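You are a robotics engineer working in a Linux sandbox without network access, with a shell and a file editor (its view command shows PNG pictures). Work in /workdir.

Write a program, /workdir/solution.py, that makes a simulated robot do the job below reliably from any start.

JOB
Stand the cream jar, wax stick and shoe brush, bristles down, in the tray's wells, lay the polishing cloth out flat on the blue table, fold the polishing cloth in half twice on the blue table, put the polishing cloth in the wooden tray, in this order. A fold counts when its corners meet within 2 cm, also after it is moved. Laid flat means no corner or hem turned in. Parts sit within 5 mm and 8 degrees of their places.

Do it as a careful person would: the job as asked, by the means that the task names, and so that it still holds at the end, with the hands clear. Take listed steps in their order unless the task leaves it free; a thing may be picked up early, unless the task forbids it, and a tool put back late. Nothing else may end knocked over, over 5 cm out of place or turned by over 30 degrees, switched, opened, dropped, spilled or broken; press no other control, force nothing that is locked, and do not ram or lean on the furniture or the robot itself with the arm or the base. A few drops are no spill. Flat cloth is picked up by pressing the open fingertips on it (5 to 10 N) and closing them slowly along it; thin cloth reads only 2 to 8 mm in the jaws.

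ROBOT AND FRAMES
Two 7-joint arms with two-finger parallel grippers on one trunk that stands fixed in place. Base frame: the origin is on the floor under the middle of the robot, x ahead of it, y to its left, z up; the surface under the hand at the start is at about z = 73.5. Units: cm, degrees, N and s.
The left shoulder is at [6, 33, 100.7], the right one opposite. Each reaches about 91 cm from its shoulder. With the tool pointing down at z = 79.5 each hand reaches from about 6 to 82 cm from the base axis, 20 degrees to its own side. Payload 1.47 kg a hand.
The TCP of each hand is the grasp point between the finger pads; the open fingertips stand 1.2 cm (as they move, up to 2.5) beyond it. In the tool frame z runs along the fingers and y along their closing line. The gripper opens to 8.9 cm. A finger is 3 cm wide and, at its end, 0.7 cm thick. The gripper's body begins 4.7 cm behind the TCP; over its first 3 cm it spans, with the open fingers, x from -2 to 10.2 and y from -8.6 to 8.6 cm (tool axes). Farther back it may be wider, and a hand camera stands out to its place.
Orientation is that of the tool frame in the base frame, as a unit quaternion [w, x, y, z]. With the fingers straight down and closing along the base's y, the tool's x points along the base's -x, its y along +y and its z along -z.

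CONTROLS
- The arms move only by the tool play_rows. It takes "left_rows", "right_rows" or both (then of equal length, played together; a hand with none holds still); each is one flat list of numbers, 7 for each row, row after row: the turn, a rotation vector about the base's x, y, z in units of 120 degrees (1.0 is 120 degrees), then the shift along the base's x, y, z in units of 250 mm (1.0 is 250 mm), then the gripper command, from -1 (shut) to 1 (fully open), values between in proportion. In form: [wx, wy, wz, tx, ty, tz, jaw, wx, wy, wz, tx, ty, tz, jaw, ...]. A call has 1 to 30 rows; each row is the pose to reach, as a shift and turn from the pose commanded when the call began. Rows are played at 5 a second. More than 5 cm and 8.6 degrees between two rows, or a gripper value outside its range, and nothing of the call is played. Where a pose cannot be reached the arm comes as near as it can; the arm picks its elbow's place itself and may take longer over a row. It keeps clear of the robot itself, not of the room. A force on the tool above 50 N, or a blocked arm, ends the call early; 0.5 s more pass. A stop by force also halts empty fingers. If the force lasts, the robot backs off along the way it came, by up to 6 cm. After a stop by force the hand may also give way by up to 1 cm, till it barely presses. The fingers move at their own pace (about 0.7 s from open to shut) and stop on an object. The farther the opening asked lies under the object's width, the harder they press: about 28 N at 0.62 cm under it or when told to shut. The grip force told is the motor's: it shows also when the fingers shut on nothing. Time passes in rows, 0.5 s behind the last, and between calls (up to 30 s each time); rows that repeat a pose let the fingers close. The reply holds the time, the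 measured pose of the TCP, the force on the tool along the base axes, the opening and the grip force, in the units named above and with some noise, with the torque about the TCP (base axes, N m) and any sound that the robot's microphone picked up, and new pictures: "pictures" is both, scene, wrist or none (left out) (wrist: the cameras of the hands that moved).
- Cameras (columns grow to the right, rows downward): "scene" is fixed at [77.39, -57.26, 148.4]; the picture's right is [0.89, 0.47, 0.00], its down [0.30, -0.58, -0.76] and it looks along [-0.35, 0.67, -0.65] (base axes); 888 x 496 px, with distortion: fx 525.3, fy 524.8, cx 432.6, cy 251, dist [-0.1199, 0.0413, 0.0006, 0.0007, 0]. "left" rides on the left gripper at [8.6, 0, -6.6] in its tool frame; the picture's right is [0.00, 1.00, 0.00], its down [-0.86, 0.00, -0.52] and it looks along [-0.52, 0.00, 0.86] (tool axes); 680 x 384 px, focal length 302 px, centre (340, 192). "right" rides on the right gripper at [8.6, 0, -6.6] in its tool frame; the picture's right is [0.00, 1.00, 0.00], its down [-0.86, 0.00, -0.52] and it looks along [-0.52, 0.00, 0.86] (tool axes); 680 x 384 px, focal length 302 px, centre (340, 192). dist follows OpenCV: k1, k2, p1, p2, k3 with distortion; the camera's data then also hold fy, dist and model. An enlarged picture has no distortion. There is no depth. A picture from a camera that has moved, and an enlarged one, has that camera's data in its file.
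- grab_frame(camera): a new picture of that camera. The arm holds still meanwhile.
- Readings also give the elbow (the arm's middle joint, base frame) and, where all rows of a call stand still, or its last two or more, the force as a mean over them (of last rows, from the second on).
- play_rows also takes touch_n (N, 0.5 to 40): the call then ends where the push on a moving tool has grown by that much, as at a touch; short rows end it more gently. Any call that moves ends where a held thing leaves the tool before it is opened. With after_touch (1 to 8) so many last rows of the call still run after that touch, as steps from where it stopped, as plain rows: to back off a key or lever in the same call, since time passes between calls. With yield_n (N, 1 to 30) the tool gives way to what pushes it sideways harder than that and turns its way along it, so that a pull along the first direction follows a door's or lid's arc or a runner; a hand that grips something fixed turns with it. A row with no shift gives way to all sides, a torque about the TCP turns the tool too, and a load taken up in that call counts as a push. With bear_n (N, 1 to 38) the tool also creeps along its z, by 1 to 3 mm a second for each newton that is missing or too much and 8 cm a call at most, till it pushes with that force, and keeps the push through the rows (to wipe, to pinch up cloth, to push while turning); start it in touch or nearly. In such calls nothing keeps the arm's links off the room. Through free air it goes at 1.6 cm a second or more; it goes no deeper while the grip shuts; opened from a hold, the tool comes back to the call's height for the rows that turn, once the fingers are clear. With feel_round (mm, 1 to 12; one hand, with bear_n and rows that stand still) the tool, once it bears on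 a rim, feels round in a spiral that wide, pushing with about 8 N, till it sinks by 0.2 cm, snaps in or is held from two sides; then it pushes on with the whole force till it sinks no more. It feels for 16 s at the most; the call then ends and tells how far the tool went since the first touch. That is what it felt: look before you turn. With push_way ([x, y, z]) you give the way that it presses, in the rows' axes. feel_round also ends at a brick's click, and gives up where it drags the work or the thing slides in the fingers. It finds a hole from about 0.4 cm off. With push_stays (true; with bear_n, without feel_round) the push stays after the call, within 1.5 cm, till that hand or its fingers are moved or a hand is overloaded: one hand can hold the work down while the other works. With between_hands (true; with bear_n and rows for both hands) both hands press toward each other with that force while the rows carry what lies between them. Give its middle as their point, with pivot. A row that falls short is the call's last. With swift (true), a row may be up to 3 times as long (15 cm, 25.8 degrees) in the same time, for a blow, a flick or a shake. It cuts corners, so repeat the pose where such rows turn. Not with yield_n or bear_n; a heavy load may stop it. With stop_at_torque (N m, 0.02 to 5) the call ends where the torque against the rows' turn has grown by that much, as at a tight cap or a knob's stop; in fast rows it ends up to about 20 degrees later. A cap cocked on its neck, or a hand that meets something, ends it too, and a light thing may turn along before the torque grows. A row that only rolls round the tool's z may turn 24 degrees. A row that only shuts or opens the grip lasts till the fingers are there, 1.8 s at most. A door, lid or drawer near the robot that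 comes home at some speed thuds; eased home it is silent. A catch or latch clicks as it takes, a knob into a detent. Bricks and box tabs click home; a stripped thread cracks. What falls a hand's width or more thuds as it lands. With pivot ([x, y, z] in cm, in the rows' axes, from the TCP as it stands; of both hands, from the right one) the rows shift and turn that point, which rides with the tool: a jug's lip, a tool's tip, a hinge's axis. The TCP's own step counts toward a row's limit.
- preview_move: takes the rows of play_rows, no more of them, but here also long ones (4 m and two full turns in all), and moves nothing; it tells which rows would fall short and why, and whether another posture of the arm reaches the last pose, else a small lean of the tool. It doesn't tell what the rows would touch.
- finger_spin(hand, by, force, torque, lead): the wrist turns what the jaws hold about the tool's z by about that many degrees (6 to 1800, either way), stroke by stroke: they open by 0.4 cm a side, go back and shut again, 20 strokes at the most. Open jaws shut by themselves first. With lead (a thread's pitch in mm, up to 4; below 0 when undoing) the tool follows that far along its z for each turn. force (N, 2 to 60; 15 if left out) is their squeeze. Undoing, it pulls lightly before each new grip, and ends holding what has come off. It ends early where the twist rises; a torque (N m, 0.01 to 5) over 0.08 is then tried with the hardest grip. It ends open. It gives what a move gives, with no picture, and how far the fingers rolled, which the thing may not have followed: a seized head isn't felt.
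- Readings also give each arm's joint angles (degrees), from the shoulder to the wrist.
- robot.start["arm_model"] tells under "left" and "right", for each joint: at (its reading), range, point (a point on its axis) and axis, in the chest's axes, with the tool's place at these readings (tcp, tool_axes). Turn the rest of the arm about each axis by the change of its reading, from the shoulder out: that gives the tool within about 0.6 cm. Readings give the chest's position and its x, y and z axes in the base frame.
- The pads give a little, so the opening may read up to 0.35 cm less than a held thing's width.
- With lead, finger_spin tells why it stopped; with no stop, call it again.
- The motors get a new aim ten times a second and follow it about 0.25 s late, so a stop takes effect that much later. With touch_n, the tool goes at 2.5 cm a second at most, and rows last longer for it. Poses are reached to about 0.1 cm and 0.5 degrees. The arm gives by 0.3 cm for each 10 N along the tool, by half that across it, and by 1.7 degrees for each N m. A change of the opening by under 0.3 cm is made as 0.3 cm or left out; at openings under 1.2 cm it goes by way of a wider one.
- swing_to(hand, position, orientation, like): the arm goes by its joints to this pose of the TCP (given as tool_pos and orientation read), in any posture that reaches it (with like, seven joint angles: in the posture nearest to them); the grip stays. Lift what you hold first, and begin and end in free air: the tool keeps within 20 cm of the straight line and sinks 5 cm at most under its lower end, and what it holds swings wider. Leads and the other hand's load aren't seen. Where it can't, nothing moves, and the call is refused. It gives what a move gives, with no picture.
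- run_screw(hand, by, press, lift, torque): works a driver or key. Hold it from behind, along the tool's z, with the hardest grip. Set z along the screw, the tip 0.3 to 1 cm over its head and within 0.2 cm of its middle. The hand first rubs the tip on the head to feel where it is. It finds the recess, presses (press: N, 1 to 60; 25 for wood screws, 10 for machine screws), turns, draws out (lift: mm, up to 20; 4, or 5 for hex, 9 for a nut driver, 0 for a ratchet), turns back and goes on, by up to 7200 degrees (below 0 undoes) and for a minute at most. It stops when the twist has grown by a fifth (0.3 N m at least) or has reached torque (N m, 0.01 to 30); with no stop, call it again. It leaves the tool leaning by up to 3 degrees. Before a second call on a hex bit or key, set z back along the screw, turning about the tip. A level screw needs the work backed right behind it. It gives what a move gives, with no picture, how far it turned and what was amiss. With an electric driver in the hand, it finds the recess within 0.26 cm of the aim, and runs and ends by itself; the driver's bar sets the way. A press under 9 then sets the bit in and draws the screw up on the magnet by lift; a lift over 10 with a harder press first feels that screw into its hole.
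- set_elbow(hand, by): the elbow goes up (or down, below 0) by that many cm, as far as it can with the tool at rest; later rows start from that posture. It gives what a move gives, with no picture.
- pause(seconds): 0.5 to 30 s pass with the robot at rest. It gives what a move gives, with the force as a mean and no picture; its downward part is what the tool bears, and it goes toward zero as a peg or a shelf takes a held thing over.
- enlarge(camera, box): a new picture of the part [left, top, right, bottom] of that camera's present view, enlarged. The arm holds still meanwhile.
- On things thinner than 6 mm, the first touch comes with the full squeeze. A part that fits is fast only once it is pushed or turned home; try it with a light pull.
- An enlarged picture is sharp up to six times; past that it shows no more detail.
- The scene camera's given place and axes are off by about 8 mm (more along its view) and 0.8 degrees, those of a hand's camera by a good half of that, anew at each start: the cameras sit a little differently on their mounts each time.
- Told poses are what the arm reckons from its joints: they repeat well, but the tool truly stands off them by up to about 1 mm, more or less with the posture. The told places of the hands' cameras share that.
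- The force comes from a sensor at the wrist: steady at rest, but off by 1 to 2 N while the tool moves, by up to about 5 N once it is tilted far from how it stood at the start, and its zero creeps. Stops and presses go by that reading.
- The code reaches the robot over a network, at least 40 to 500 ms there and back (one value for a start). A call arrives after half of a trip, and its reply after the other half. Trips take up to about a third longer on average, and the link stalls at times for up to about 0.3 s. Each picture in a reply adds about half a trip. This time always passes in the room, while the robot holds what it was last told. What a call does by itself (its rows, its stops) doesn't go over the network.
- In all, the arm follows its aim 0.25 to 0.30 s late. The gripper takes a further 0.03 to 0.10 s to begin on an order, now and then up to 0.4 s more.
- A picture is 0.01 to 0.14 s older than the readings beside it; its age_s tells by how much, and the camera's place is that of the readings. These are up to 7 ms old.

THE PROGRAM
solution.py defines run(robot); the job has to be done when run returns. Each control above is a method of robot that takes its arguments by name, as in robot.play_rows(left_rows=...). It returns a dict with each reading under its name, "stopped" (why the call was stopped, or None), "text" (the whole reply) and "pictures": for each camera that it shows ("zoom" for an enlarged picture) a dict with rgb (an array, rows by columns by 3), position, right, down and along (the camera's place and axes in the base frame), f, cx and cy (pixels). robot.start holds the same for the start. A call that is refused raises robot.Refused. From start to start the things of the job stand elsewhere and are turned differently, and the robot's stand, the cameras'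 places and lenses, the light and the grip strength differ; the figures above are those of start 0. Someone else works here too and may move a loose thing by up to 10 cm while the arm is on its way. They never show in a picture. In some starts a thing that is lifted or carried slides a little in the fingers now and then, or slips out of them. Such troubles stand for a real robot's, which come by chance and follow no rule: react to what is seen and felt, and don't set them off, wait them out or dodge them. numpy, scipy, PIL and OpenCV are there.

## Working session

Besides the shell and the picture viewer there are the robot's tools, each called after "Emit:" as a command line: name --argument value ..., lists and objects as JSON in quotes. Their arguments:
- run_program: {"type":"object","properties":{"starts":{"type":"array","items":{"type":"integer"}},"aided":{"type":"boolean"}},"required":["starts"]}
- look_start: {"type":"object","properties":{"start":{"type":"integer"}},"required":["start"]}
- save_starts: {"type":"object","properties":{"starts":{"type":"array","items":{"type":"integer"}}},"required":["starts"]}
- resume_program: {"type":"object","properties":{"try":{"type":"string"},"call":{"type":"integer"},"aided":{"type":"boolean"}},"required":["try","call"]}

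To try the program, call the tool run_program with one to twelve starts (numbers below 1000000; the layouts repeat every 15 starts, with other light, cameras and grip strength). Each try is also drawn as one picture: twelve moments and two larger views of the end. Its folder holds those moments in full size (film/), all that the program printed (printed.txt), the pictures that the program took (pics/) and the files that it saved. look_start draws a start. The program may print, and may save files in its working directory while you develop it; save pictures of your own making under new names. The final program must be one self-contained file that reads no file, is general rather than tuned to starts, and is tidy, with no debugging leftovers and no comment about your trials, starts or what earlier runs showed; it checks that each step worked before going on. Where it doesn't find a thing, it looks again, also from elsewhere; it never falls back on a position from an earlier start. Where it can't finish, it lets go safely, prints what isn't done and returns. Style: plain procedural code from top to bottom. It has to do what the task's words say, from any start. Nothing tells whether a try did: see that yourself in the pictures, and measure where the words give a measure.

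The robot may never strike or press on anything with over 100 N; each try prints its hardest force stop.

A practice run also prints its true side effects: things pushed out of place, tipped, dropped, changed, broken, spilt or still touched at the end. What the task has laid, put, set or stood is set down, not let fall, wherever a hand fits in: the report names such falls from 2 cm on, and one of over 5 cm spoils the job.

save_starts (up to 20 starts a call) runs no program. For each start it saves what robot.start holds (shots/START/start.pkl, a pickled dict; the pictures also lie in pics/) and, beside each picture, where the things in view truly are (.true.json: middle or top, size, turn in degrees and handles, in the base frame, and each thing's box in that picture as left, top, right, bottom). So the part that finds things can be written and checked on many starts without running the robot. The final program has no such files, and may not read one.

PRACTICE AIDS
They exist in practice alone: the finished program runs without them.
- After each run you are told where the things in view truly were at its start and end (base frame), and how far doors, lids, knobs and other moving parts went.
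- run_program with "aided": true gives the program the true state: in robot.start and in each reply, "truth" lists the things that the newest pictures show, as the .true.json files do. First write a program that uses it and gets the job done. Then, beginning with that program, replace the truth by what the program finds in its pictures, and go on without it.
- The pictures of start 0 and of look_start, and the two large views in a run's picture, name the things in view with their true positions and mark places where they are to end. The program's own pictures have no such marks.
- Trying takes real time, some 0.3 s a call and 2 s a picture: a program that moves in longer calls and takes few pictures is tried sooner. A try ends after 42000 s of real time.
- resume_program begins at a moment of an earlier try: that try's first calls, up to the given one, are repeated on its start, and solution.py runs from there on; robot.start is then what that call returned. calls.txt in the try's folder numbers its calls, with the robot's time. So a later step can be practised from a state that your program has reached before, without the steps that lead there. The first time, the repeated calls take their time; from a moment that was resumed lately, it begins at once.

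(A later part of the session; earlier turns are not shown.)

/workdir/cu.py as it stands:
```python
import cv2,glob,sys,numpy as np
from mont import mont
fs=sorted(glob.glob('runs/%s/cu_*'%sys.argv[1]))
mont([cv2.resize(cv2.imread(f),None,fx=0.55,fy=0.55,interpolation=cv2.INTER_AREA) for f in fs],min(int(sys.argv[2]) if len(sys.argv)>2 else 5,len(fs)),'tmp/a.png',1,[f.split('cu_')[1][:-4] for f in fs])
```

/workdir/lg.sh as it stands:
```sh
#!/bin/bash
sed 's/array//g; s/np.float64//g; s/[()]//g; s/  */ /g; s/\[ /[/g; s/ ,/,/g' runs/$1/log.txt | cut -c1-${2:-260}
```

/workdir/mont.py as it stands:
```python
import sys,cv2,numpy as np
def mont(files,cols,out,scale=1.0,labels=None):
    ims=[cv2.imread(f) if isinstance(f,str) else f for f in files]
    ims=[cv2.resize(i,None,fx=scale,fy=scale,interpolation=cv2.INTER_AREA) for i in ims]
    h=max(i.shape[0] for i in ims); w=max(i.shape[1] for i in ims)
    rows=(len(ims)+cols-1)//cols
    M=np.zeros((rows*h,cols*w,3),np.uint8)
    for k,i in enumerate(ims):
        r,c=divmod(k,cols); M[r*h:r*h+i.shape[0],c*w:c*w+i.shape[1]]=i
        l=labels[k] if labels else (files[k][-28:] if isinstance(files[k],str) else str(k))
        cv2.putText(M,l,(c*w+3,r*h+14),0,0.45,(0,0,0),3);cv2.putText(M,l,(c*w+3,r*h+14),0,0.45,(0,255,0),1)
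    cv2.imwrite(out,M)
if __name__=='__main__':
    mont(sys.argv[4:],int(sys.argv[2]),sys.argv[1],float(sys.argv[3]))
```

Emit:
resume_program --try "038_start5" --call 200 --aided true

```text
start 5: the program ran to its end; ended at 467 s after 41 calls; force stops 0; side effects: none; picture: runs/046_start5/film.png
truly, at the start (base frame, cm): shoe brush middle [73.2, 22.4, 75.2], turned 158.0 degrees; cream jar middle [67.4, 2.7, 75.5], turned -8.0 degrees; wax stick middle [73.4, 12.5, 76.4], turned -149.0 degrees; polishing cloth middle [78.1, -8.3, 75.5], its own corners [[72.6, 1.1, 73.6], [76.4, -8.7, 73.6], [87.0, -17.2, 69.8], [72.0, -7.4, 73.6]], 24% lying open; blue table top [59.0, 0.5, 73.5], turned 0.0 degrees; wooden tray top [48.5, 20.0, 74.1], turned -90.0 degrees; ninth strap end middle [58.6, -38.8, 82.3], turned to 125.0 degrees (shut 0.0, open 125.0); small punch middle [39.8, 40.0, 76.5], turned -90.0 degrees; small punch middle [44.2, 40.0, 76.5], turned -90.0 degrees; small punch middle [35.4, 40.0, 76.5], turned -90.0 degrees; first strap end middle [62.2, -38.3, 82.2], turned to 125.0 degrees (shut 0.0, open 125.0); medium punch middle [48.6, 40.0, 76.5], turned -90.0 degrees; wooden tray middle [52.0, 20.0, 74.8], turned -90.0 degrees; medium punch middle [37.6, 44.0, 76.5], turned -90.0 degrees; large punch middle [42.0, 44.0, 76.5], turned -90.0 degrees; medium punch middle [46.4, 44.0, 76.5], turned -90.0 degrees
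truly, at the end (base frame, cm): shoe brush middle [61.8, 24.6, 75.8], turned 90.0 degrees; cream jar middle [61.8, 16.9, 76.1], turned -98.0 degrees; wax stick middle [61.8, 12.2, 77.0], turned 121.0 degrees; polishing cloth middle [57.0, -5.4, 74.0], its own corners [[64.9, -10.8, 73.6], [63.5, -12.3, 74.9], [64.9, -12.2, 73.9], [64.4, -11.6, 73.8]], 27% lying open; blue table top [59.0, 0.5, 73.5], turned 0.0 degrees; wooden tray top [48.5, 20.0, 74.1], turned -90.0 degrees; ninth strap end middle [58.6, -38.8, 82.3], turned to 125.0 degrees (shut 0.0, open 125.0); first strap end middle [62.2, -38.3, 82.2], turned to 125.0 degrees (shut 0.0, open 125.0); second strap end middle [64.5, -38.3, 82.2], turned to 125.0 degrees (shut 0.0, open 125.0); eighth strap end middle [58.6, -45.2, 82.3], turned to 125.0 degrees (shut 0.0, open 125.0); third strap end middle [67.0, -38.7, 82.2], turned to 125.0 degrees (shut 0.0, open 125.0); seventh strap end middle [62.9, -45.6, 82.2], turned to 125.0 degrees (shut 0.0, open 125.0); moulded upper middle [61.2, -42.1, 78.1], turned 0.0 degrees; fourth strap end middle [68.9, -41.2, 82.2], turned to 125.0 degrees (shut 0.0, open 125.0); wooden tray middle [52.0, 20.0, 74.8], turned -90.0 degrees; sixth strap end middle [65.4, -45.2, 82.2], turned to 125.0 degrees (shut 0.0, open 125.0)
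truly, parts that move: ninth strap end turns from 0 (shut) to 125 (open) degrees: 125 at the start, 125 to 125 on the way, 125 at the end; first strap end turns from 0 (shut) to 125 (open) degrees: 125 at the start, 125 to 125 on the way, 125 at the end; eighth strap end turns from 0 (shut) to 125 (open) degrees: 125 at the start, 125 to 125 on the way, 125 at the end; seventh strap end turns from 0 (shut) to 125 (open) degrees: 125 at the start, 125 to 125 on the way, 125 at the end; sixth strap end turns from 0 (shut) to 125 (open) degrees: 125 at the start, 125 to 125 on the way, 125 at the end; fifth strap end turns from 0 (shut) to 125 (open) degrees: 125 at the start, 125 to 125 on the way, 125 at the end; second strap end turns from 0 (shut) to 125 (open) degrees: 125 at the start, 125 to 125 on the way, 125 at the end; third strap end turns from 0 (shut) to 125 (open) degrees: 125 at the start, 125 to 125 on the way, 125 at the end
```

```bash
cd /workdir && ./lg.sh 046_start5 230 | cut -c1-200; python3 cu.py 046_start5 4
```

```text
[418/0 #4] slid [1.5 -0.4 5.4] 'bottom 28.5 top 28.5', 'ends', [-0.56, -0.73], [-0.49, -0.13] [[62.9, -11.8, 73.6], [34.4, -10.2, 73.6], [33.9, -10.3, 73.8], [62.3, -12.5, 74.2]], 0.51, 75.0
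[422/6 #8] LOOK [[62.8, -11.7, 73.6], [33.9, -9.9, 73.6], [33.3, -10.0, 73.8], [62.2, -12.3, 74.1]], 0.52, 74.9
[422/6 #8] folded? 1 15.07 30.49 443.37 'DIST', [29.0, 0.6, 29.0, 1.0, 29.5, 28.4]
[422/6 #8] ends [33.22 -2.43] [63.6 -5.02] 35.0
[422/6 #8] bite 1.25
[422/6 #8] reach True
[427/10 #10] bare 0.0
[435/22 #14] touched [0.02, -0.03, 0.23], [0.7, 0.4, 1. ] [0.07, 0.05, 0.18], [-0.2, -0.3, 3. ]
[440/42 #16] closed 0.84, 20.8, [-14.3, 1.8, 3.2] 0.92, 27.7, [-18.5, -0.2, 8.6] 'bottom 28.7 top 28.5', 'ends', [-0.56, -0.73], [-0.29, -0.12]
[445/62 #17] snap carried [[63.0, -11.3, 73.6], [49.6, -11.2, 85.8], [49.6, -11.4, 86.6], [62.5, -12.0, 74.1]], 0.31, 86.6 [49.6, 2.07, 87.5 ], 0.28 [49.63, -9.46, 87.47], 0.28
[445/62 #17] 'DIST', [18.1, 0.8, 18.0, 1.0, 18.7, 17.4]
[448/81 #18] snap carried [[64.9, -10.8, 73.6], [62.6, -12.3, 75.6], [62.8, -12.5, 76.2], [64.4, -11.6, 73.7]], 0.27, 76.3 [62.95, 0.79, 77.07], 0.28 [63.04, -10.58, 77.16], 0.28
[448/81 #18] 'DIST', [3.4, 0.7, 3.1, 0.9, 3.7, 2.7]
[452/91 #20] !! left hand out of reach, approached as far as the arm can: row 3 row 3: the arm is stretched; short by 0.7 cm and 0.0 degrees
[452/92 #21] !! left hand out of reach, approached as far as the arm can: row 1 row 1: the arm is stretched; short by 0.6 cm and 0.0 degrees
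[453/93 #22] !! left hand out of reach, approached as far as the arm can: row 1 row 1: the arm is stretched; short by 1.2 cm and 0.0 degrees
[460/97 #24] unwind left [-91.7, 10.2, 137.4, 122.3, -39.3, 48.3, 67.0] [-11.4, -10.4, 26.4, 124.5, -6.4, 35.1, 20.0]
[463/98 #24] unwind right [-108.8, 45.0, 134.9, 141.3, -57.2, 55.7, 55.3] [44.9, -10.2, -27.2, 123.6, -21.7, 37.5, 30.9]
[467/102 #26] LOOK [[64.9, -10.8, 73.6], [63.5, -12.3, 74.9], [64.9, -12.2, 73.9], [64.4, -11.6, 73.8]], 0.27, 75.4
[467/102 #26] folded? 2 15.2 15.62 225.01 'DIST', [2.4, 1.7, 0.8, 1.0, 1.4, 1.6]
```

View /workdir/tmp/a.png

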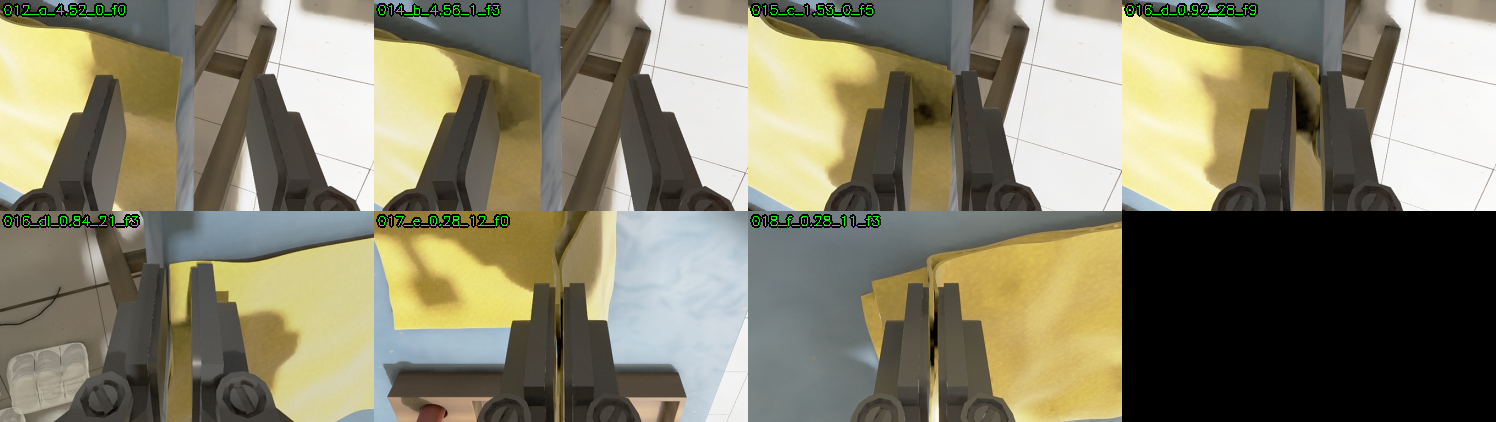

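```bash
cd /workdir && ls && wc -l src/*.py && cat src/a_core.py
```

```text
build.py
cu.py
dev.py
ed.py
exp.py
lg.sh
mont.py
old
pics
pm.py
runs
shots
sol_lib.py
solution.py
src
start0
t_b8.py
t_br.py
t_cal.py
t_ch.py
t_cl.py
t_col.py
t_d.py
t_e.py
t_f.py
t_g.py
t_h.py
t_i.py
t_it.py
t_it2.py
t_j.py
t_jar.py
t_ov.py
t_p.py
t_plan.py
t_s.py
t_x.py
tmp
v.py
v2.py
v3.py
x1.py
x_head.py
xlib.py
xlib2.py
  314 src/a_core.py
  396 src/b_vision.py
  355 src/c_items.py
   68 src/d_cloth.py
  305 src/e_spread.py
  155 src/f_fold.py
   53 src/y_main.py
 1646 total
"""Stand the jar, wax stick and brush in the tray; spread, fold and stow the cloth.

Lengths are in cm and angles in degrees, in the robot's base frame.  A hand pose is
(position, heading of the tool's x axis, lean), where the lean is a horizontal vector
that tells which way and by how many degrees the fingers point off the vertical.
"""
import re
from itertools import islice, product

import cv2
import numpy as np
from scipy import ndimage
from scipy.optimize import least_squares
from scipy.spatial.distance import cdist
from scipy.spatial.transform import Rotation
import time, pickle  #DBG
np.set_printoptions(precision=2, suppress=True, linewidth=200)  #DBG

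HANDS = ("left", "right")
OTHER = {"left": "right", "right": "left"}
SIDE = {"left": 1.0, "right": -1.0}
SHOULDER = {"left": np.array([6.0, 33.0, 100.7]), "right": np.array([6.0, -33.0, 100.7])}
ARM_LENGTH, WRIST_BACK, WRIST_ASIDE = 64.9, 24.7, 7.6
FULL_OPEN = 8.89
CAMERA_IN_TOOL = np.array([8.6, 0.0, -6.6])
CAMERA_PITCH = 31.0
UP = np.array([0.0, 0.0, 1.0])

TRAY_SIZE, TRAY_HEIGHT, TRAY_FLOOR = (27.0, 20.0), 2.6, 0.6
BAY_MIDDLE, BAY_SIZE = np.array([-3.5, 0.0]), 18.8
WELLS = {"cream jar": np.array([9.75, -3.05]), "wax stick": np.array([9.75, -7.8]),
         "shoe brush": np.array([9.75, 4.75])}
CLOTH_SIZE = 30.0

S = {}
LOG = [None]  #DBG
def note(*a):  #DBG
    if LOG[0] is None: LOG[0] = open('log.txt', 'w'); LOG.append(time.time())  #DBG
    print('[%.0f/%.0f #%d]' % (S.get('now', {}).get('t', 0), time.time() - LOG[1], S.get('calls', 0)), *[round(float(x), 2) if isinstance(x, (float, np.floating)) else x for x in a], file=LOG[0], flush=True)  #DBG
def tr(name, key=None):  #DBG
    for t in S.get('truth', []):  #DBG
        if t['name'] == name and (key is None or key in t): return t if key is None else t[key]  #DBG


# ---------------------------------------------------------------- geometry

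def unit(v):
    v = np.asarray(v, float)
    return v / np.maximum(np.linalg.norm(v, axis=-1, keepdims=True), 1e-9)


def length(v):
    return np.linalg.norm(v, axis=-1)


def way(angle):
    return np.array([np.cos(np.radians(angle)), np.sin(np.radians(angle))])


def angle_of(v):
    return float(np.degrees(np.arctan2(v[1], v[0])))


def nearest_turn(angle, to, period=360.0):
    return angle + period * round((to - angle) / period)


def at_height(xy, height):
    """The point at this height over the table."""
    return np.array([xy[0], xy[1], S["z"] + height])


def about(axis, angle):
    return Rotation.from_rotvec(np.radians(angle) * np.asarray(axis, float)).as_matrix()


def rectangle(middle, size):
    return np.asarray(middle) + np.array([[-1, -1], [1, -1], [1, 1], [-1, 1]]) * np.asarray(size) / 2


def circle(middle, radius, count=24):
    return np.asarray(middle) + radius * way(np.arange(count) * 360 / count).T


def lathe(*rings):
    return np.vstack([np.c_[circle((0, 0), radius, 20), np.full(20, z)] for radius, z in rings])


def tool_axes(heading, lean):
    leaning = Rotation.from_rotvec(np.radians([lean[1], -lean[0], 0.0])).as_matrix()
    return leaning @ about(UP, heading) @ np.diag([1.0, -1.0, -1.0])


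def heading_and_lean(axes, near):
    z = axes[:, 2]
    lean = unit(z[:2]) * np.degrees(np.arctan2(length(z[:2]), -z[2]))
    x = Rotation.from_rotvec(np.radians([-lean[1], lean[0], 0.0])).apply(axes[:, 0])
    return nearest_turn(angle_of(x), near), lean


def pose(position, heading, lean=(0.0, 0.0)):
    return np.array(position, float), float(heading), np.array(lean, float)


def shifted(hand_pose, by):
    return pose(hand_pose[0] + by, hand_pose[1], hand_pose[2])


def tip_length(opening):
    """How far the fingertips stand beyond the TCP."""
    return float(np.interp(opening, [0, 1.5, 3, 5, 7, 8.9], [2.45, 2.5, 2.47, 2.3, 1.87, 1.25]))


def outward(hand, point):
    return angle_of(np.asarray(point)[:2] - SHOULDER[hand][:2])


def spare_reach(hand, hand_pose):
    """How much arm length is left at this pose; below zero it is out of reach."""
    position, heading, lean = hand_pose
    if abs(heading - outward(hand, position)) > 158:
        return -99.0
    z = tool_axes(heading, lean)[:, 2]
    arm = position - WRIST_BACK * z - SHOULDER[hand]
    along = arm @ z
    return ARM_LENGTH - np.hypot(along, length(arm - along * z) - WRIST_ASIDE)


def reaching(hand, position, heading, lean=(0.0, 0.0), spare=1.0):
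    """This pose, with the fingers leaning outward as far as is needed to reach it."""
    for extra in range(0, 60, 2):
        candidate = pose(position, heading, np.array(lean) + extra * way(outward(hand, position)))
        if spare_reach(hand, candidate) >= spare:
            break
    return candidate


# ---------------------------------------------------------------- room for the hand

def finger_points(width):
    tip = tip_length(width)
    return np.array([[x, side * (width / 2 + y), tip - back] for side in (-1, 1) for x in (-1.5, 0, 1.5)
                     for back, thick in ((0, 0.7), (1.5, 1.1), (3, 1.5), (5, 2.2)) for y in (0, thick)])


def body_points(width):
    knuckles = [[x, y * (width / 2 + 4.2), -4.7] for x in (-2, 2) for y in (-1, -0.6, 0, 0.6, 1)]
    camera = [[x, y, z] for x in (6, 8, 10.2) for y in (-4.7, -2.3, 0, 2.3, 4.7) for z in (-4.7, -8)]
    return np.vstack([knuckles, camera, lathe((5.6, -8.0), (5.6, -15.0), (5.6, -25.0))[::2]])


def in_base(points, hand_pose):
    return hand_pose[0] + points @ tool_axes(*hand_pose[1:]).T


def intrusions(points):
    """How deep each point is in the space kept for things behind, left of and right of the table."""
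    x, y, height = points[:, 0], points[:, 1], points[:, 2] - S["z"]
    (_, right), (far, left) = S["table"]
    return np.array([np.minimum(x - far, 2.0 * (height - 18.5)),
                     np.minimum(y - left - 5.5, 8.0 + 1.5 * np.maximum(x - far + 26.0, 0.0) - height),
                     np.minimum(right - 4.0 - y, 14.0 - height)])


def kept_clear(hand_pose, width):
    """This pose, pushed back toward the table as far as the hand intrudes on the surroundings."""
    if S["table"] is None:
        return hand_pose
    behind, left, right = np.maximum(intrusions(in_base(body_points(width), hand_pose)).max(1), 0.0)
    return shifted(hand_pose, [-behind, right - left, 0.0])


# ---------------------------------------------------------------- motion

def tcp(hand):
    return np.array(S["now"][hand + "_tool_pos"], float)


def axes_now(hand):
    w, x, y, z = S["now"][hand + "_orientation"]
    return Rotation.from_quat([x, y, z, w]).as_matrix()


def pose_now(hand):
    roll = SIDE[hand] * S["now"][hand + "_joint angles"][6]
    return pose(tcp(hand), *heading_and_lean(axes_now(hand), outward(hand, tcp(hand)) + roll))


def opening(hand):
    return float(S["now"][hand + "_grip_width"])


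def force(hand):
    return np.array(S["now"][hand + "_ft_force"], float)


def jaw_command(width):
    return float(np.clip(2 * width / FULL_OPEN - 1, -1, 1))


def play(rows, **options):
    """Play rows for one or both hands; tells whether the call was stopped early."""
    flat = {hand + "_rows": [float(v) for row in own for v in row] for hand, own in rows.items()}
    S["now"] = S["robot"].play_rows(pictures="none", **flat, **options)
    S['calls'] = S.get('calls', 0) + 1; S['truth'] = S['now'].get('truth', [])  #DBG
    for l in S['now']['text'].split('\n'):  #DBG
        if not l.startswith(('t:', 'left_', 'right_', 'chest')) and 'joints allow' not in l and 'as much as was asked' not in l and 'stops so far' not in l: note('   !!', l[:230])  #DBG
    return bool(S["now"]["stopped"])


def spaced(paths, step):
    """The hands' paths with poses put in between, in step with each other and near enough to be rows."""
    track = {hand: [pose_now(hand)] for hand in paths}
    for leg in zip(*paths.values()):
        starts = [own[-1] for own in track.values()]
        count = max(max(length(b[0] - a[0]) / step, np.hypot(b[1] - a[1], length(b[2] - a[2])) / 7.8)
                    for a, b in zip(starts, leg))
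        count = max(1, int(np.ceil(count - 1e-6)))
        for own, a, b in zip(track.values(), starts, leg):
            own += [tuple(u + (v - u) * (i + 1) / count for u, v in zip(a, b)) for i in range(count)]
    return track


def rows_to(hand, poses):
    """The rows that take this hand from where it is through these poses."""
    origin, back = tcp(hand), axes_now(hand).T
    return [[*Rotation.from_matrix(tool_axes(heading, lean) @ back).as_rotvec(degrees=True) / 120,
             *(position - origin) / 25, jaw_command(S["width"][hand])] for position, heading, lean in poses]


def reachable(paths):
    """Whether the arms can follow these paths together."""
    rows = {hand + "_rows": np.ravel(rows_to(hand, poses)).tolist() for hand, poses in paths.items()}
    try:
        text = S["robot"].preview_move(**rows)["text"]
    except S["robot"].Refused:
        note('preview refused')  #DBG
        return False
    if "fall short" in text: note('preview', text[:150].replace('\n', ' '))  #DBG
    return "fall short" not in text


def move(paths, step=4.0, widths=None, settle=1, **options):
    """Take each hand through its list of poses, in step; tells whether it was stopped."""
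    S["width"].update(widths or {})
    ahead = {hand: [kept_clear(own, S["width"][hand]) for own in poses[1:] + poses[-1:] * settle]
             for hand, poses in spaced(paths, step).items()}
    shortfalls = 0
    while all(ahead.values()):
        track = spaced(ahead, min(step + 0.5, 4.9))
        if play({hand: rows_to(hand, poses[1:31]) for hand, poses in track.items()}, **options):
            return True
        short = re.search(r"out of reach.*?row (\d+)", S["now"]["text"])
        shortfalls += short is not None
        if shortfalls > 3:
            return True
        ahead = {hand: poses[31 if short is None else int(short[1]) + 1:] for hand, poses in track.items()}
    return False


def unwind(hand):
    """Bring the arm back to its first posture if its shoulder has wound far from it; the tool stays."""
    if np.abs(np.subtract(S["now"][hand + "_joint angles"], S["posture"][hand]))[[0, 2]].max() > 55:
        note('unwind', hand, S["now"][hand + "_joint angles"], S["posture"][hand])  #DBG
        try:
            S["now"] = S["robot"].swing_to(hand=hand, position=tcp(hand).tolist(), like=S["posture"][hand],
                                           orientation=S["now"][hand + "_orientation"])
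        except S["robot"].Refused:
            note('unwind refused')  #DBG
            pass


def go(hand, *poses, width=None, **options):
    return move({hand: list(poses)}, widths=None if width is None else {hand: width}, **options)


def set_jaws(widths, rows=1, wait=2, **options):
    """Open or shut the fingers over so many rows, with the hands at rest."""
    ramp = {hand: np.linspace(opening(hand), width, rows + 1)[1:] for hand, width in widths.items()}
    S["width"].update(widths)
    return play({hand: [[0] * 6 + [jaw_command(w)] for w in [*own, *[own[-1]] * wait]]
                 for hand, own in ramp.items()}, **options)


def touch_down(hand, depth, push=3.0, step=0.3):
    """Lower the hand by at most this depth; tells whether it met something."""
    return go(hand, shifted(pose_now(hand), -depth * UP), step=step, settle=0, touch_n=push)


def parked(hand):
    return pose([36.0, SIDE[hand] * 47.0 - 5.0, S["z"] + 32.0], SIDE[hand] * 10.0)


def raised(hand, height):
    """The present pose, lifted to at least this height over the table."""
    position, heading, lean = pose_now(hand)
    return reaching(hand, at_height(position, max(height, position[2] - S["z"])), heading, lean, spare=0.3)


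def park(*hands):
    hands = [hand for hand in hands if length(tcp(hand) - parked(hand)[0]) > 2]
    if hands:
        move({hand: [raised(hand, 18.0), parked(hand)] for hand in hands}, step=4.8, settle=0)


def approach(hand, target, height):
    """A path to this pose that keeps at this height over the table on its way."""
    over = reaching(hand, at_height(target[0], max(height, target[0][2] - S["z"])), *target[1:], spare=0.3)
    return [raised(hand, height), over, target]


def travel(targets, widths=None, height=14.0):
    """Bring empty hands to these poses, keeping above the things on the table."""
    return move({hand: approach(hand, target, height) for hand, target in targets.items()}, step=4.8, widths=widths)
```

```bash
cd /workdir && cat src/f_fold.py src/y_main.py
```

```text
# ---------------------------------------------------------------- folding and stowing
# The cloth is folded by pinching both ends of the crease, lifting till the halves hang together and laying them
# down with the crease leading.  Stations: how far the fingertips are short of the goal, how high, and their tilt.

FIRST_FOLD = [(19.0, 17.0, 0.0), (17.0, 13.0, 8.0), (11.0, 8.0, 20.0), (3.0, 2.5, 32.0), (0.0, 1.2, 32.0)]
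SECOND_FOLD = [(15.0, 15.0, 0.0), (14.0, 10.5, 4.0), (9.0, 6.5, 14.0), (2.5, 2.3, 22.0), (0.0, 1.2, 22.0)]
INTO_BAY = [(14.0, 21.0, 0.0), (14.0, 15.0, 0.0), (13.0, 12.5, 4.0), (8.0, 8.0, 11.0), (2.5, 3.6, 18.0),
            (0.0, 2.2, 18.0)]
HANDS_APART, WIDE_PINCH, SCOOP_WIDTH = 11.4, 8.4, 4.5


def box_of(line):
    """The corners of the least rectangle round an outline, anticlockwise."""
    corners = cv2.boxPoints(cv2.minAreaRect(line.astype(np.float32))).astype(float)
    return corners if area(corners) > 0 else corners[::-1]


def sides_of(corners):
    return [corners[[i - 1, i]] for i in range(4)]


def midlines(corners):
    middles = np.mean(sides_of(corners), 1)
    return sorted([middles[[0, 2]], middles[[1, 3]]], key=lambda ends: length(ends[0] - ends[1]))


def left_first(ends):
    return ends[np.argsort(-ends[:, 1])]


def is_folded(line, times):
    """Whether this is the outline of the cloth folded in half so many times, edge on edge."""
    if line is None or not times:
        return line is not None and flat_corners(line) is not None
    short, long = (length(a - b) for a, b in midlines(box_of(line)))
    note('folded?', times, short, long, area(line), dists())  #DBG
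    if times == 1:
        return 13.8 < short < 15.9 and 28.5 < long < 30.9 and area(line) > 395
    return 12.5 < short and long < 16.6 and area(line) > 165
def dists():  #DBG
    c = np.array(cloth_truth()[0]) if cloth_truth() else np.zeros((4, 3))  #DBG
    return 'DIST', [round(float(length(c[i] - c[j])), 1) for i, j in ((0, 1), (1, 2), (2, 3), (3, 0), (0, 2), (1, 3))]  #DBG


def crease_paths(stations, goal, forward, across, gap, headings):
    """The hands' paths when they lay a crease at the goal, the left hand lying across from the right one."""
    return {hand: [tip_pose(hand, goal - back * way(forward) + SIDE[hand] * gap / 2 * way(across), height,
                            headings[hand], -tilt * way(forward)) for back, height, tilt in stations]
            for hand in HANDS}


def plan_crease(creases, stations, goal, forward, across, headings, width, roll=0.0):
    """Grasps at the ends of one of these creases from which the arms can lay it at the goal, and their paths."""
    def turn_of(ends):
        return nearest_turn(across - angle_of(ends[0] - ends[1]), 0.0)

    for ends in sorted(creases, key=lambda ends: abs(turn_of(ends))):
        turn, middle = turn_of(ends), np.mean(ends, 0)
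        gap = max(length(ends[0] - ends[1]) - 4.0, HANDS_APART)
        grasps, paths = {}, crease_paths(stations, goal, forward, across, gap, headings)
        for hand in HANDS:
            spot = middle + SIDE[hand] * gap / 2 * way(across - turn)
            position, heading, _ = pinch_pose(spot, headings[hand] - turn, width=width)
            grasps[hand] = pose(position, heading, -roll * way(forward - turn))
            paths[hand][:0] = [tip_pose(hand, spot - share * way(forward - turn), height, heading)
                               for share, height in ((0.3 * roll, 7.0), (1.5 * roll, stations[0][1]))]
        if reachable({hand: [*approach(hand, hover_over(hand, own), 10.0), own, *paths[hand]]
                      for hand, own in grasps.items()}):
            return grasps, paths
    return None, None


def pinch_crease(line, grasps, readings, width, pushes, slides=(0.0, 0.0)):
    """Pinch a crease at both ends; tells whether both jaws then read as they should, else lets go."""
    if grasps is None or not hover(grasps, line, width):
        return False
    pinch(grasps, width, pushes, slides)
    if all(readings[0] <= opening(hand) < readings[1] for hand in HANDS):
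        return True
    release(HANDS)
    return False


def carry_crease(paths, stations, step):
    """Take the crease through these stations of its paths; tells whether both hands still hold it."""
    if move({hand: own[stations] for hand, own in paths.items()}, step=step, settle=2) \
            or min(map(opening, HANDS)) < EMPTY:
        put_cloth_down(HANDS)
        return False
    snap('carried'); note(dists())  #DBG
    return True


def draw_off(forward, width, ahead, up):
    """Open the tilted fingers, draw them out from under the crease and bring the hands up and apart."""
    set_jaws(dict.fromkeys(HANDS, 2.5), wait=1)
    paths = {hand: [shifted(pose_now(hand), np.append(ahead * way(forward), up))] for hand in HANDS}
    move(paths, step=0.8, settle=0, widths=dict.fromkeys(HANDS, width))
    for hand in HANDS:
        apart = np.append(5.0 * unit(tcp(hand) - tcp(OTHER[hand]))[:2], 0.0)
        clear = reaching(hand, *shifted(paths[hand][0], np.append(way(forward), 5.0)))
        paths[hand] = [clear, reaching(hand, clear[0] + apart + 4.0 * UP, clear[1])]
    move(paths, step=2.0, settle=0)


def first_fold(line):
    """Fold the flat cloth in half, so that it ends up lying away from the robot."""
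    creases = [ends[::k] for ends in midlines(flat_corners(line)) for k in (1, -1)]
    grasps, paths = plan_crease(creases, FIRST_FOLD, np.array([S["table"][0][0] + 21.0, lane() + 6.0]), 65.0, 155.0,
                                dict.fromkeys(HANDS, -25.0), PINCH_WIDTH)
    if pinch_crease(line, grasps, (ONE_LAYER, WEDGED), PINCH_WIDTH, (0.45, 0.45)) \
            and carry_crease(paths, slice(3), 2.0) and carry_crease(paths, slice(3, None), 1.5):
        draw_off(65.0, 2.5, 3.5, 1.0)


def second_fold(line):
    """Fold the strip in half, with the crease toward the robot.

    Only a wide pinch takes up both layers; at the open side it is firm, or the upper layer slides on the lower.
    """
    creases = [left_first(midlines(box_of(line))[0])]
    grasps, paths = plan_crease(creases, SECOND_FOLD, np.array([S["table"][0][0] + 17.0, lane()]), 180.0, 90.0,
                                {hand: SIDE[hand] * 90.0 for hand in HANDS}, WIDE_PINCH)
    if pinch_crease(line, grasps, (TWO_LAYERS, 1.3), WIDE_PINCH, (0.7, 1.05)) \
            and carry_crease(paths, slice(3), 2.0) and carry_crease(paths, slice(3, None), 1.5):
        draw_off(180.0, 6.0, 3.0, 1.8)


def into_bay():
    """Where and how the crease is laid in the tray's bay."""
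    turn = S["tray"][2]
    return INTO_BAY, on_tray(BAY_MIDDLE + [-5.5, 0.0])[:2], turn + 180.0, turn + 90.0


def stow(line):
    """Scoop the folded cloth up by its near crease and lay it in the tray's bay."""
    corners = box_of(line)
    crease = min(sides_of(corners), key=lambda ends: ends[:, 0].sum())
    crease = crease + (3.0 - SCOOP_WIDTH / 2) * unit(corners.mean(0) - crease.mean(0))
    headings = {hand: S["tray"][2] + SIDE[hand] * 90.0 for hand in HANDS}
    grasps, paths = plan_crease([left_first(crease)], *into_bay(), headings, SCOOP_WIDTH, roll=4.0)
    if not (pinch_crease(line, grasps, (TWO_LAYERS, 2.0), SCOOP_WIDTH, (0.35, 0.35), (-1.0, 1.0))
            and carry_crease(paths, slice(3), 2.0)):
        return
    pictures = [take_picture(hand) for hand in HANDS]
    dump('hang', pictures=pictures)  #DBG
    for picture in pictures:
        picture["clear"] &= ~ndimage.binary_dilation(colours(picture)["cloth"], iterations=6)
    refresh_tray(pictures)
    gap = length(tcp("left") - tcp("right"))
    headings = {hand: S["tray"][2] + SIDE[hand] * 90.0 for hand in HANDS}
    if carry_crease(crease_paths(*into_bay(), gap, headings), slice(None), 1.5):
        draw_off(S["tray"][2] + 180.0, SCOOP_WIDTH, 1.5, 2.5)


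# ---------------------------------------------------------------- the job

def begin(robot):
    S.update(robot=robot, now=robot.start, z=73.5, width=dict.fromkeys(HANDS, FULL_OPEN), frames={}, stood=[],
             table=None, misses=[], pinched={}, posture={}, doubtful=[],
             mount=dict.fromkeys(HANDS, np.zeros(6)), cast=dict.fromkeys(HANDS, np.zeros(2)))


def see_cloth():
    """The cloth's outline on the table or in the tray, or None."""
    pictures = look_at_cloth()
    line = cloth_outline(pictures)
    if line is None or over_tray(line, 2.0).any():
        pictures = look_at_cloth(S["tray"][:2] + [5.0, -3.0])
        refresh_tray(pictures)
        line = cloth_outline(pictures, 1.0)
    dump('see', pictures=pictures, line=line, truth=cloth_truth())  #DBG
    return line


def is_stowed(line):
    return is_folded(line, 2) and over_bay(line, 0.3).mean() > 0.95


def fold_and_stow(line):
    """Fold the flat cloth twice and put it in the tray; gives how many of these three steps hold."""
    for done, step in enumerate((first_fold, second_fold, stow)):
        for _ in range(3):
            step(line)
            line = see_cloth()
            if not is_folded(line, done) or is_stowed(line):
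                break
        if not (is_stowed(line) if step is stow else is_folded(line, done + 1)):
            return done
    return 3


def run(robot):
    begin(robot)
    if not survey():
        print("Not done: the blue table or the tray was not found.")
        return
    for name in THINGS:
        if not stand_in_well(name):
            print("Not done:", name)
    pickle.dump({k: v for k, v in S.items() if k not in ('robot', 'now')}, open('state.pkl', 'wb'))  #DBG
    for _ in range(4):
        line = spread_cloth()
        if line is None or fold_and_stow(line) == 3:
            break
    park(*HANDS)
```

```bash
cd /workdir && cat x_head.py xlib2.py; echo -----; diff <(cat x_head.py xlib2.py) x1.py
```

```text
def resume(robot, run):
    begin(robot)
    S.update(pickle.load(open('/workdir/runs/%s/state.pkl' % run, 'rb')))
    S['now'] = robot.pause(seconds=0.5); S['calls'] = 0; S['pinched'] = {}; S['doubtful'] = []
    S['width'] = {h: (opening(h) if opening(h) > 1 else 0.0) for h in HANDS}
def edgeshot(hand, tag):
    p = S.get('pic') or take_picture(hand); S['pic'] = p
    c = p['centre'] + np.array([0, 302 * np.tan(np.arctan2(7.0, 8.4) - np.radians(31)) * 1.0])
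    r = S['robot'].enlarge(camera=hand, box=[int(c[0]-170), int(c[1]-60), int(c[0]+170), int(c[1]+130)])
    im = (255 * (r['pictures']['zoom']['rgb'][:, :, ::-1] / 255.) ** 0.6).astype(np.uint8)
    cv2.imwrite('cu_%03d_%s.png' % (S['calls'], '%s_%.2f_%.0f_f%.0f' % (tag, opening(hand), S['now'][hand + '_grip_force'], force(hand)[2])), im)

def rubs(steps):
    rows = {}
    for hand, own in steps.items():
        start = opening(hand)
        rows[hand] = [[0, 0, 0, 0, 0, (tip_length(w) - tip_length(start) - p) / 25, jaw_command(w)] for w, p in own]
        S['width'][hand] = own[-1][0]
    play(rows)

def closing(w, push, n=None, to=0.0):
    return [(w, push)] + [(x, push) for x in np.linspace(w, to, n or int((w - to) / 0.45))] + [(to, push)] * 2

def setup(widths, line=None):
    line = pickle.load(open('/workdir/runs/038_start5/d021_see.pkl', 'rb'))['line'] if line is None else line
    creases = [midlines(box_of(line))[0][::k] for k in (1, -1)]
    grasps, paths = plan_crease(creases, SECOND_FOLD, np.array([S["table"][0][0] + 17.0, lane()]), 180.0, 90.0, {hand: SIDE[hand] * 90.0 for hand in HANDS}, 8.4)
    grasps = {h: shifted(g, (tip_length(widths[h]) - tip_length(8.4)) * UP) for h, g in grasps.items()}
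    travel({hand: hover_over(hand, own) for hand, own in grasps.items()}, widths, height=10.0)
    move({hand: [shifted(own, 1.4 * UP)] for hand, own in grasps.items()}, step=0.8, settle=1)
    return grasps, paths

def touch(hand, g):
    go(hand, shifted(g, -0.5 * UP), step=0.25, settle=0, touch_n=3.0)

def finish(paths):
    move({hand: [shifted(pose_now(hand), 1.5 * UP)] for hand in HANDS}, step=0.75, settle=2); edgeshot('right', 'l')
    note('lifted', *[(h, opening(h), S['now'][h + '_grip_force']) for h in HANDS])
    carry_crease(paths, slice(3), 2.0); edgeshot('right', 'h')
    carry_crease(paths, slice(3, None), 1.5)
    draw_off(180.0, 6.0, 3.0, 1.8)
    snap('end'); note('END', dists(), cloth_truth()[0])

def chords():
    S['truth'] = S['robot'].grab_frame(camera='scene').get('truth', [])
    c = np.array(cloth_truth()[0])[:, :2]
    u = unit(c[0] - c[1]); n = np.array([-u[1], u[0]])
    return 'bottom %.1f top %.1f' % (length(c[0] - c[1]), length(c[2] - c[3])), 'ends', np.array([(c[3] - c[0]) @ u, (c[3] - c[0]) @ n]), np.array([(c[2] - c[1]) @ u, (c[2] - c[1]) @ n])

def trial(grasps, tag, steps):
    widths = {h: steps[h][0][0] for h in HANDS}
    gs = {h: shifted(g, (tip_length(widths[h]) - tip_length(8.4)) * UP) for h, g in grasps.items()}
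    move({hand: [shifted(own, 1.4 * UP)] for hand, own in gs.items()}, step=0.8, settle=2, widths=widths)
    note(tag, 'before', chords())
    for h in HANDS: touch(h, gs[h])
    rubs(steps)
    note(tag, 'closed', chords(), *[(opening(h), force(h)[2]) for h in HANDS]); edgeshot('right', tag)
    rubs({h: [(0.0, 0.0)] * 2 + [(x, 0.0) for x in np.linspace(1.0, min(widths[h] + 0.4, 8.85), 10)] + [(min(widths[h] + 0.4, 8.85), 0.0)] * 2 for h in HANDS})
    move({hand: [shifted(pose_now(hand), 2.5 * UP)] for hand in HANDS}, step=1.0, settle=1)

def lead(w, pl, pr, n):
    L, R = closing(w, pl), closing(w, pr)
    return {'left': L + [L[-1]] * n, 'right': [R[0]] * n + R}

def moved(grasps, d):
    return {h: shifted(g, d * np.append(way(grasps['left'][1] - 90), 0)) for h, g in grasps.items()}

def strip_axes(line):
    a, b = left_first(midlines(box_of(line))[0])
    return a, b, unit(a - b)

def inch(line, w0=3.2, w1=1.5, back=3.4, half=7.0, push=0.35):
    a, b, n = strip_axes(line)
    heading = angle_of(n) - 90
    gs = {h: pinch_pose(a - back * n - SIDE[h] * half * way(heading), heading, width=w0) for h in HANDS}
    gs['left'] = pinch_pose(a - back * n - half * way(heading), heading + 180, width=w0)
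    note('reach', reachable({hand: [*approach(hand, hover_over(hand, own), 10.0), own] for hand, own in gs.items()}))
    travel({hand: hover_over(hand, own) for hand, own in gs.items()}, dict.fromkeys(HANDS, w0), height=10.0)
    move({hand: [shifted(own, 1.4 * UP)] for hand, own in gs.items()}, step=0.8, settle=1)
    for h in HANDS: touch(h, gs[h])
    S['pinched'] = {'left': (w0, -1.0), 'right': (w0, 1.0)}
    rub(dict.fromkeys(HANDS, push), np.linspace(w0, w1, 5))
    note('inched', chords(), *[(opening(h), force(h)[2]) for h in HANDS])
    move({hand: [shifted(pose_now(hand), 4 * UP)] for hand in HANDS}, step=1.0, settle=2)
    note('lifted', chords())

def narrow_fold(line, inside=0.5, pitch=10.0, w=4.0, stations=None):
    stations = stations or [(17.0, 17.0, 0.0), (16.0, 12.5, 5.0), (10.0, 7.5, 16.0), (2.5, 2.4, 26.0), (0.0, 1.2, 26.0)]
    a, b, n = strip_axes(line)
    t = angle_of(n)
    grasps = {'left': pinch_pose(a - 1.8 * n, t, width=w), 'right': pinch_pose(b + inside * n, t - 180, -pitch, width=w)}
    tips = {h: in_base(np.array([0, 0, tip_length(w)]), g)[:2] for h, g in grasps.items()}
    gap = length(tips['left'] - tips['right']); note('gap', gap, tips, a, b)
    goal = np.array([S["table"][0][0] + 15.0, lane()])
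    paths = {h: [tip_pose(h, tips[h], z, grasps[h][1], grasps[h][2]) for z in (7.0, 17.0)] + [tip_pose(h, goal + [back, SIDE[h] * gap / 2], z, SIDE[h] * 90.0, [tilt, pitch * (h == 'right')]) for back, z, tilt in stations] for h in HANDS}
    hover(grasps, line, w); edgeshot('right', 'hover')
    pinch(grasps, w, (0.45, 0.45), (0.0, 0.0)); edgeshot('right', 'l'); note(chords())
    carry_crease(paths, slice(3), 2.0); edgeshot('right', 'h')
    carry_crease(paths, slice(3, None), 1.5)
    draw_off(180.0, 2.5, 3.5, 1.0)

def along(grasps):
    S['truth'] = S['robot'].grab_frame(camera='scene').get('truth', [])
    c = np.array(cloth_truth()[0])[:, :2]
    return np.abs((c - grasps['right'][0][:2]) @ way(grasps['left'][1] - 90))

def trial2(grasps, tag, w, pl, pr):
    gs = {h: shifted(g, (tip_length(w) - tip_length(8.4)) * UP) for h, g in grasps.items()}
    move({hand: [shifted(own, 1.4 * UP)] for hand, own in gs.items()}, step=1.5, settle=2, widths=dict.fromkeys(HANDS, w))
    a = along(gs)
    for h in HANDS: touch(h, gs[h])
    rubs({'left': closing(w, pl, to=1.6), 'right': closing(w, pr, to=1.6)}); edgeshot('right', tag + 'a')
    note(tag, 'part', a - along(gs), *[(opening(h), force(h)[2]) for h in HANDS])
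    rubs({h: [(0.0, 0.0)] * 4 for h in HANDS}); edgeshot('right', tag + 'b')
    note(tag, 'closed', a - along(gs), *[(opening(h), S['now'][h + '_grip_force'], force(h)[2]) for h in HANDS])
    z = {h: pose_now(h) for h in HANDS}
    move({h: [shifted(z[h], 3.5 * UP)] for h in HANDS}, step=0.75, settle=3); edgeshot('right', tag + 'c')
    note(tag, 'lifted', a - along(gs), *[(opening(h), S['now'][h + '_grip_force']) for h in HANDS])
    move({h: [shifted(z[h], 0.3 * UP)] for h in HANDS}, step=1.0, settle=1)
    rubs({h: [(0.0, 0.1)] * 2 + [(x, 0.1) for x in np.linspace(1.0, min(w + 3, 8.85), 10)] + [(min(w + 3, 8.85), 0.1)] * 2 for h in HANDS})
    rubs({h: [(min(w + 3, 8.85), 0.0)] * 3 for h in HANDS})
    move({hand: [shifted(pose_now(hand), 3.5 * UP)] for hand in HANDS}, step=1.0, settle=1)

def strip_ends(line):
    ends = midlines(box_of(line))[1]
    return ends[np.argsort(ends[:, 0])]

def slide_to_edge(line, y, over=1.5, hand='left', back=4.5):
    near, far = strip_ends(line)
    g = pinch_pose(near + back * unit(far - near), angle_of(far - near), width=8.0)
    travel({hand: hover_over(hand, g)}, {hand: 8.0}, height=10.0)
    go(hand, shifted(g, 1.4 * UP), step=1.0); touch(hand, g)
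    z = tcp(hand)[2] - 0.25
    go(hand, pose([*g[0][:2], z], g[1]), pose([S['table'][0][0] - over + back, y, z], 0.0), step=0.5, settle=2)
    note('slid', force(hand), chords(), cloth_truth())
    go(hand, raised(hand, 8.0), step=1.5, settle=0)

def end_fold(line, y, tilt=22.0, w=4.5, inside=0.25, bite=1.75, last=-15.0, peak=11.5):
    near, far = strip_ends(line); note('ends', near, far, S['table'][0][0])
    x0 = S['table'][0][0] + inside
    u = unit(far - near); bite = x0 - (far[0] - 29.6); note('bite', bite)
    ys = {h: near[1] + SIDE[h] * HANDS_APART / 2 for h in HANDS}
    grasps, paths = {}, {}
    for h in HANDS:
        ax = tool_axes(SIDE[h] * 90.0, (tilt, 0.0)); inward = ax[:, 1] * np.sign(ax[0, 1])
        grasps[h] = pose(at_height((x0, ys[h]), 0.0) - tip_length(w) * ax[:, 2] - w / 2 * inward, SIDE[h] * 90.0, (tilt, 0.0))
        a, b = np.array([x0, ys[h]]), far - bite * u + [0, SIDE[h] * HANDS_APART / 2]
        paths[h] = [tip_pose(h, a + s * (b - a), z, SIDE[h] * 90.0, (t, 0.0)) for s, z, t in ((0.06, 4.0, tilt), (0.3, 0.85 * peak, 10.0), (0.5, peak, 0.0), (0.7, 0.75 * peak, last / 2), (0.93, 3.0, last), (1.0, 1.2, last))]
    note('reach', reachable({hand: [*approach(hand, hover_over(hand, own), 10.0), own, *paths[hand]] for hand, own in grasps.items()}))
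    hover(grasps, line, w)
    move({hand: [shifted(own, 1.2 * UP)] for hand, own in grasps.items()}, step=0.8, settle=1); edgeshot('right', 'a')
    for h in HANDS: touch(h, grasps[h])
    note('touched', *[(tcp(h) - grasps[h][0], force(h)) for h in grasps]); edgeshot('right', 'b')
    S['pinched'] = {h: (w, -SIDE[h]) for h in HANDS}
    rub(dict.fromkeys(HANDS, 0.1), np.linspace(w, 1.5, 6)); edgeshot('right', 'c')
    rub(dict.fromkeys(HANDS, 0.0), np.linspace(1.2, 0, 3)); edgeshot('right', 'd'); edgeshot('left', 'dl')
    note('closed', *[(opening(h), S['now'][h + '_grip_force'], force(h)) for h in grasps], chords())
    carry_crease(paths, slice(3), 1.5); edgeshot('right', 'e')
    carry_crease(paths, slice(3, None), 1.5); edgeshot('right', 'f')
    draw_off(0.0, 2.5, 2.5, 0.6)
-----
160a161,167
> 
> def run(robot):
>     resume(robot, '020_start5')
>     line = pickle.load(open('/workdir/runs/038_start5/d021_see.pkl', 'rb'))['line']
>     slide_to_edge(line, -3.0)
>     line = see_cloth(); is_folded(line, 1)
>     end_fold(line, -3.0); line = see_cloth(); is_folded(line, 2)
```

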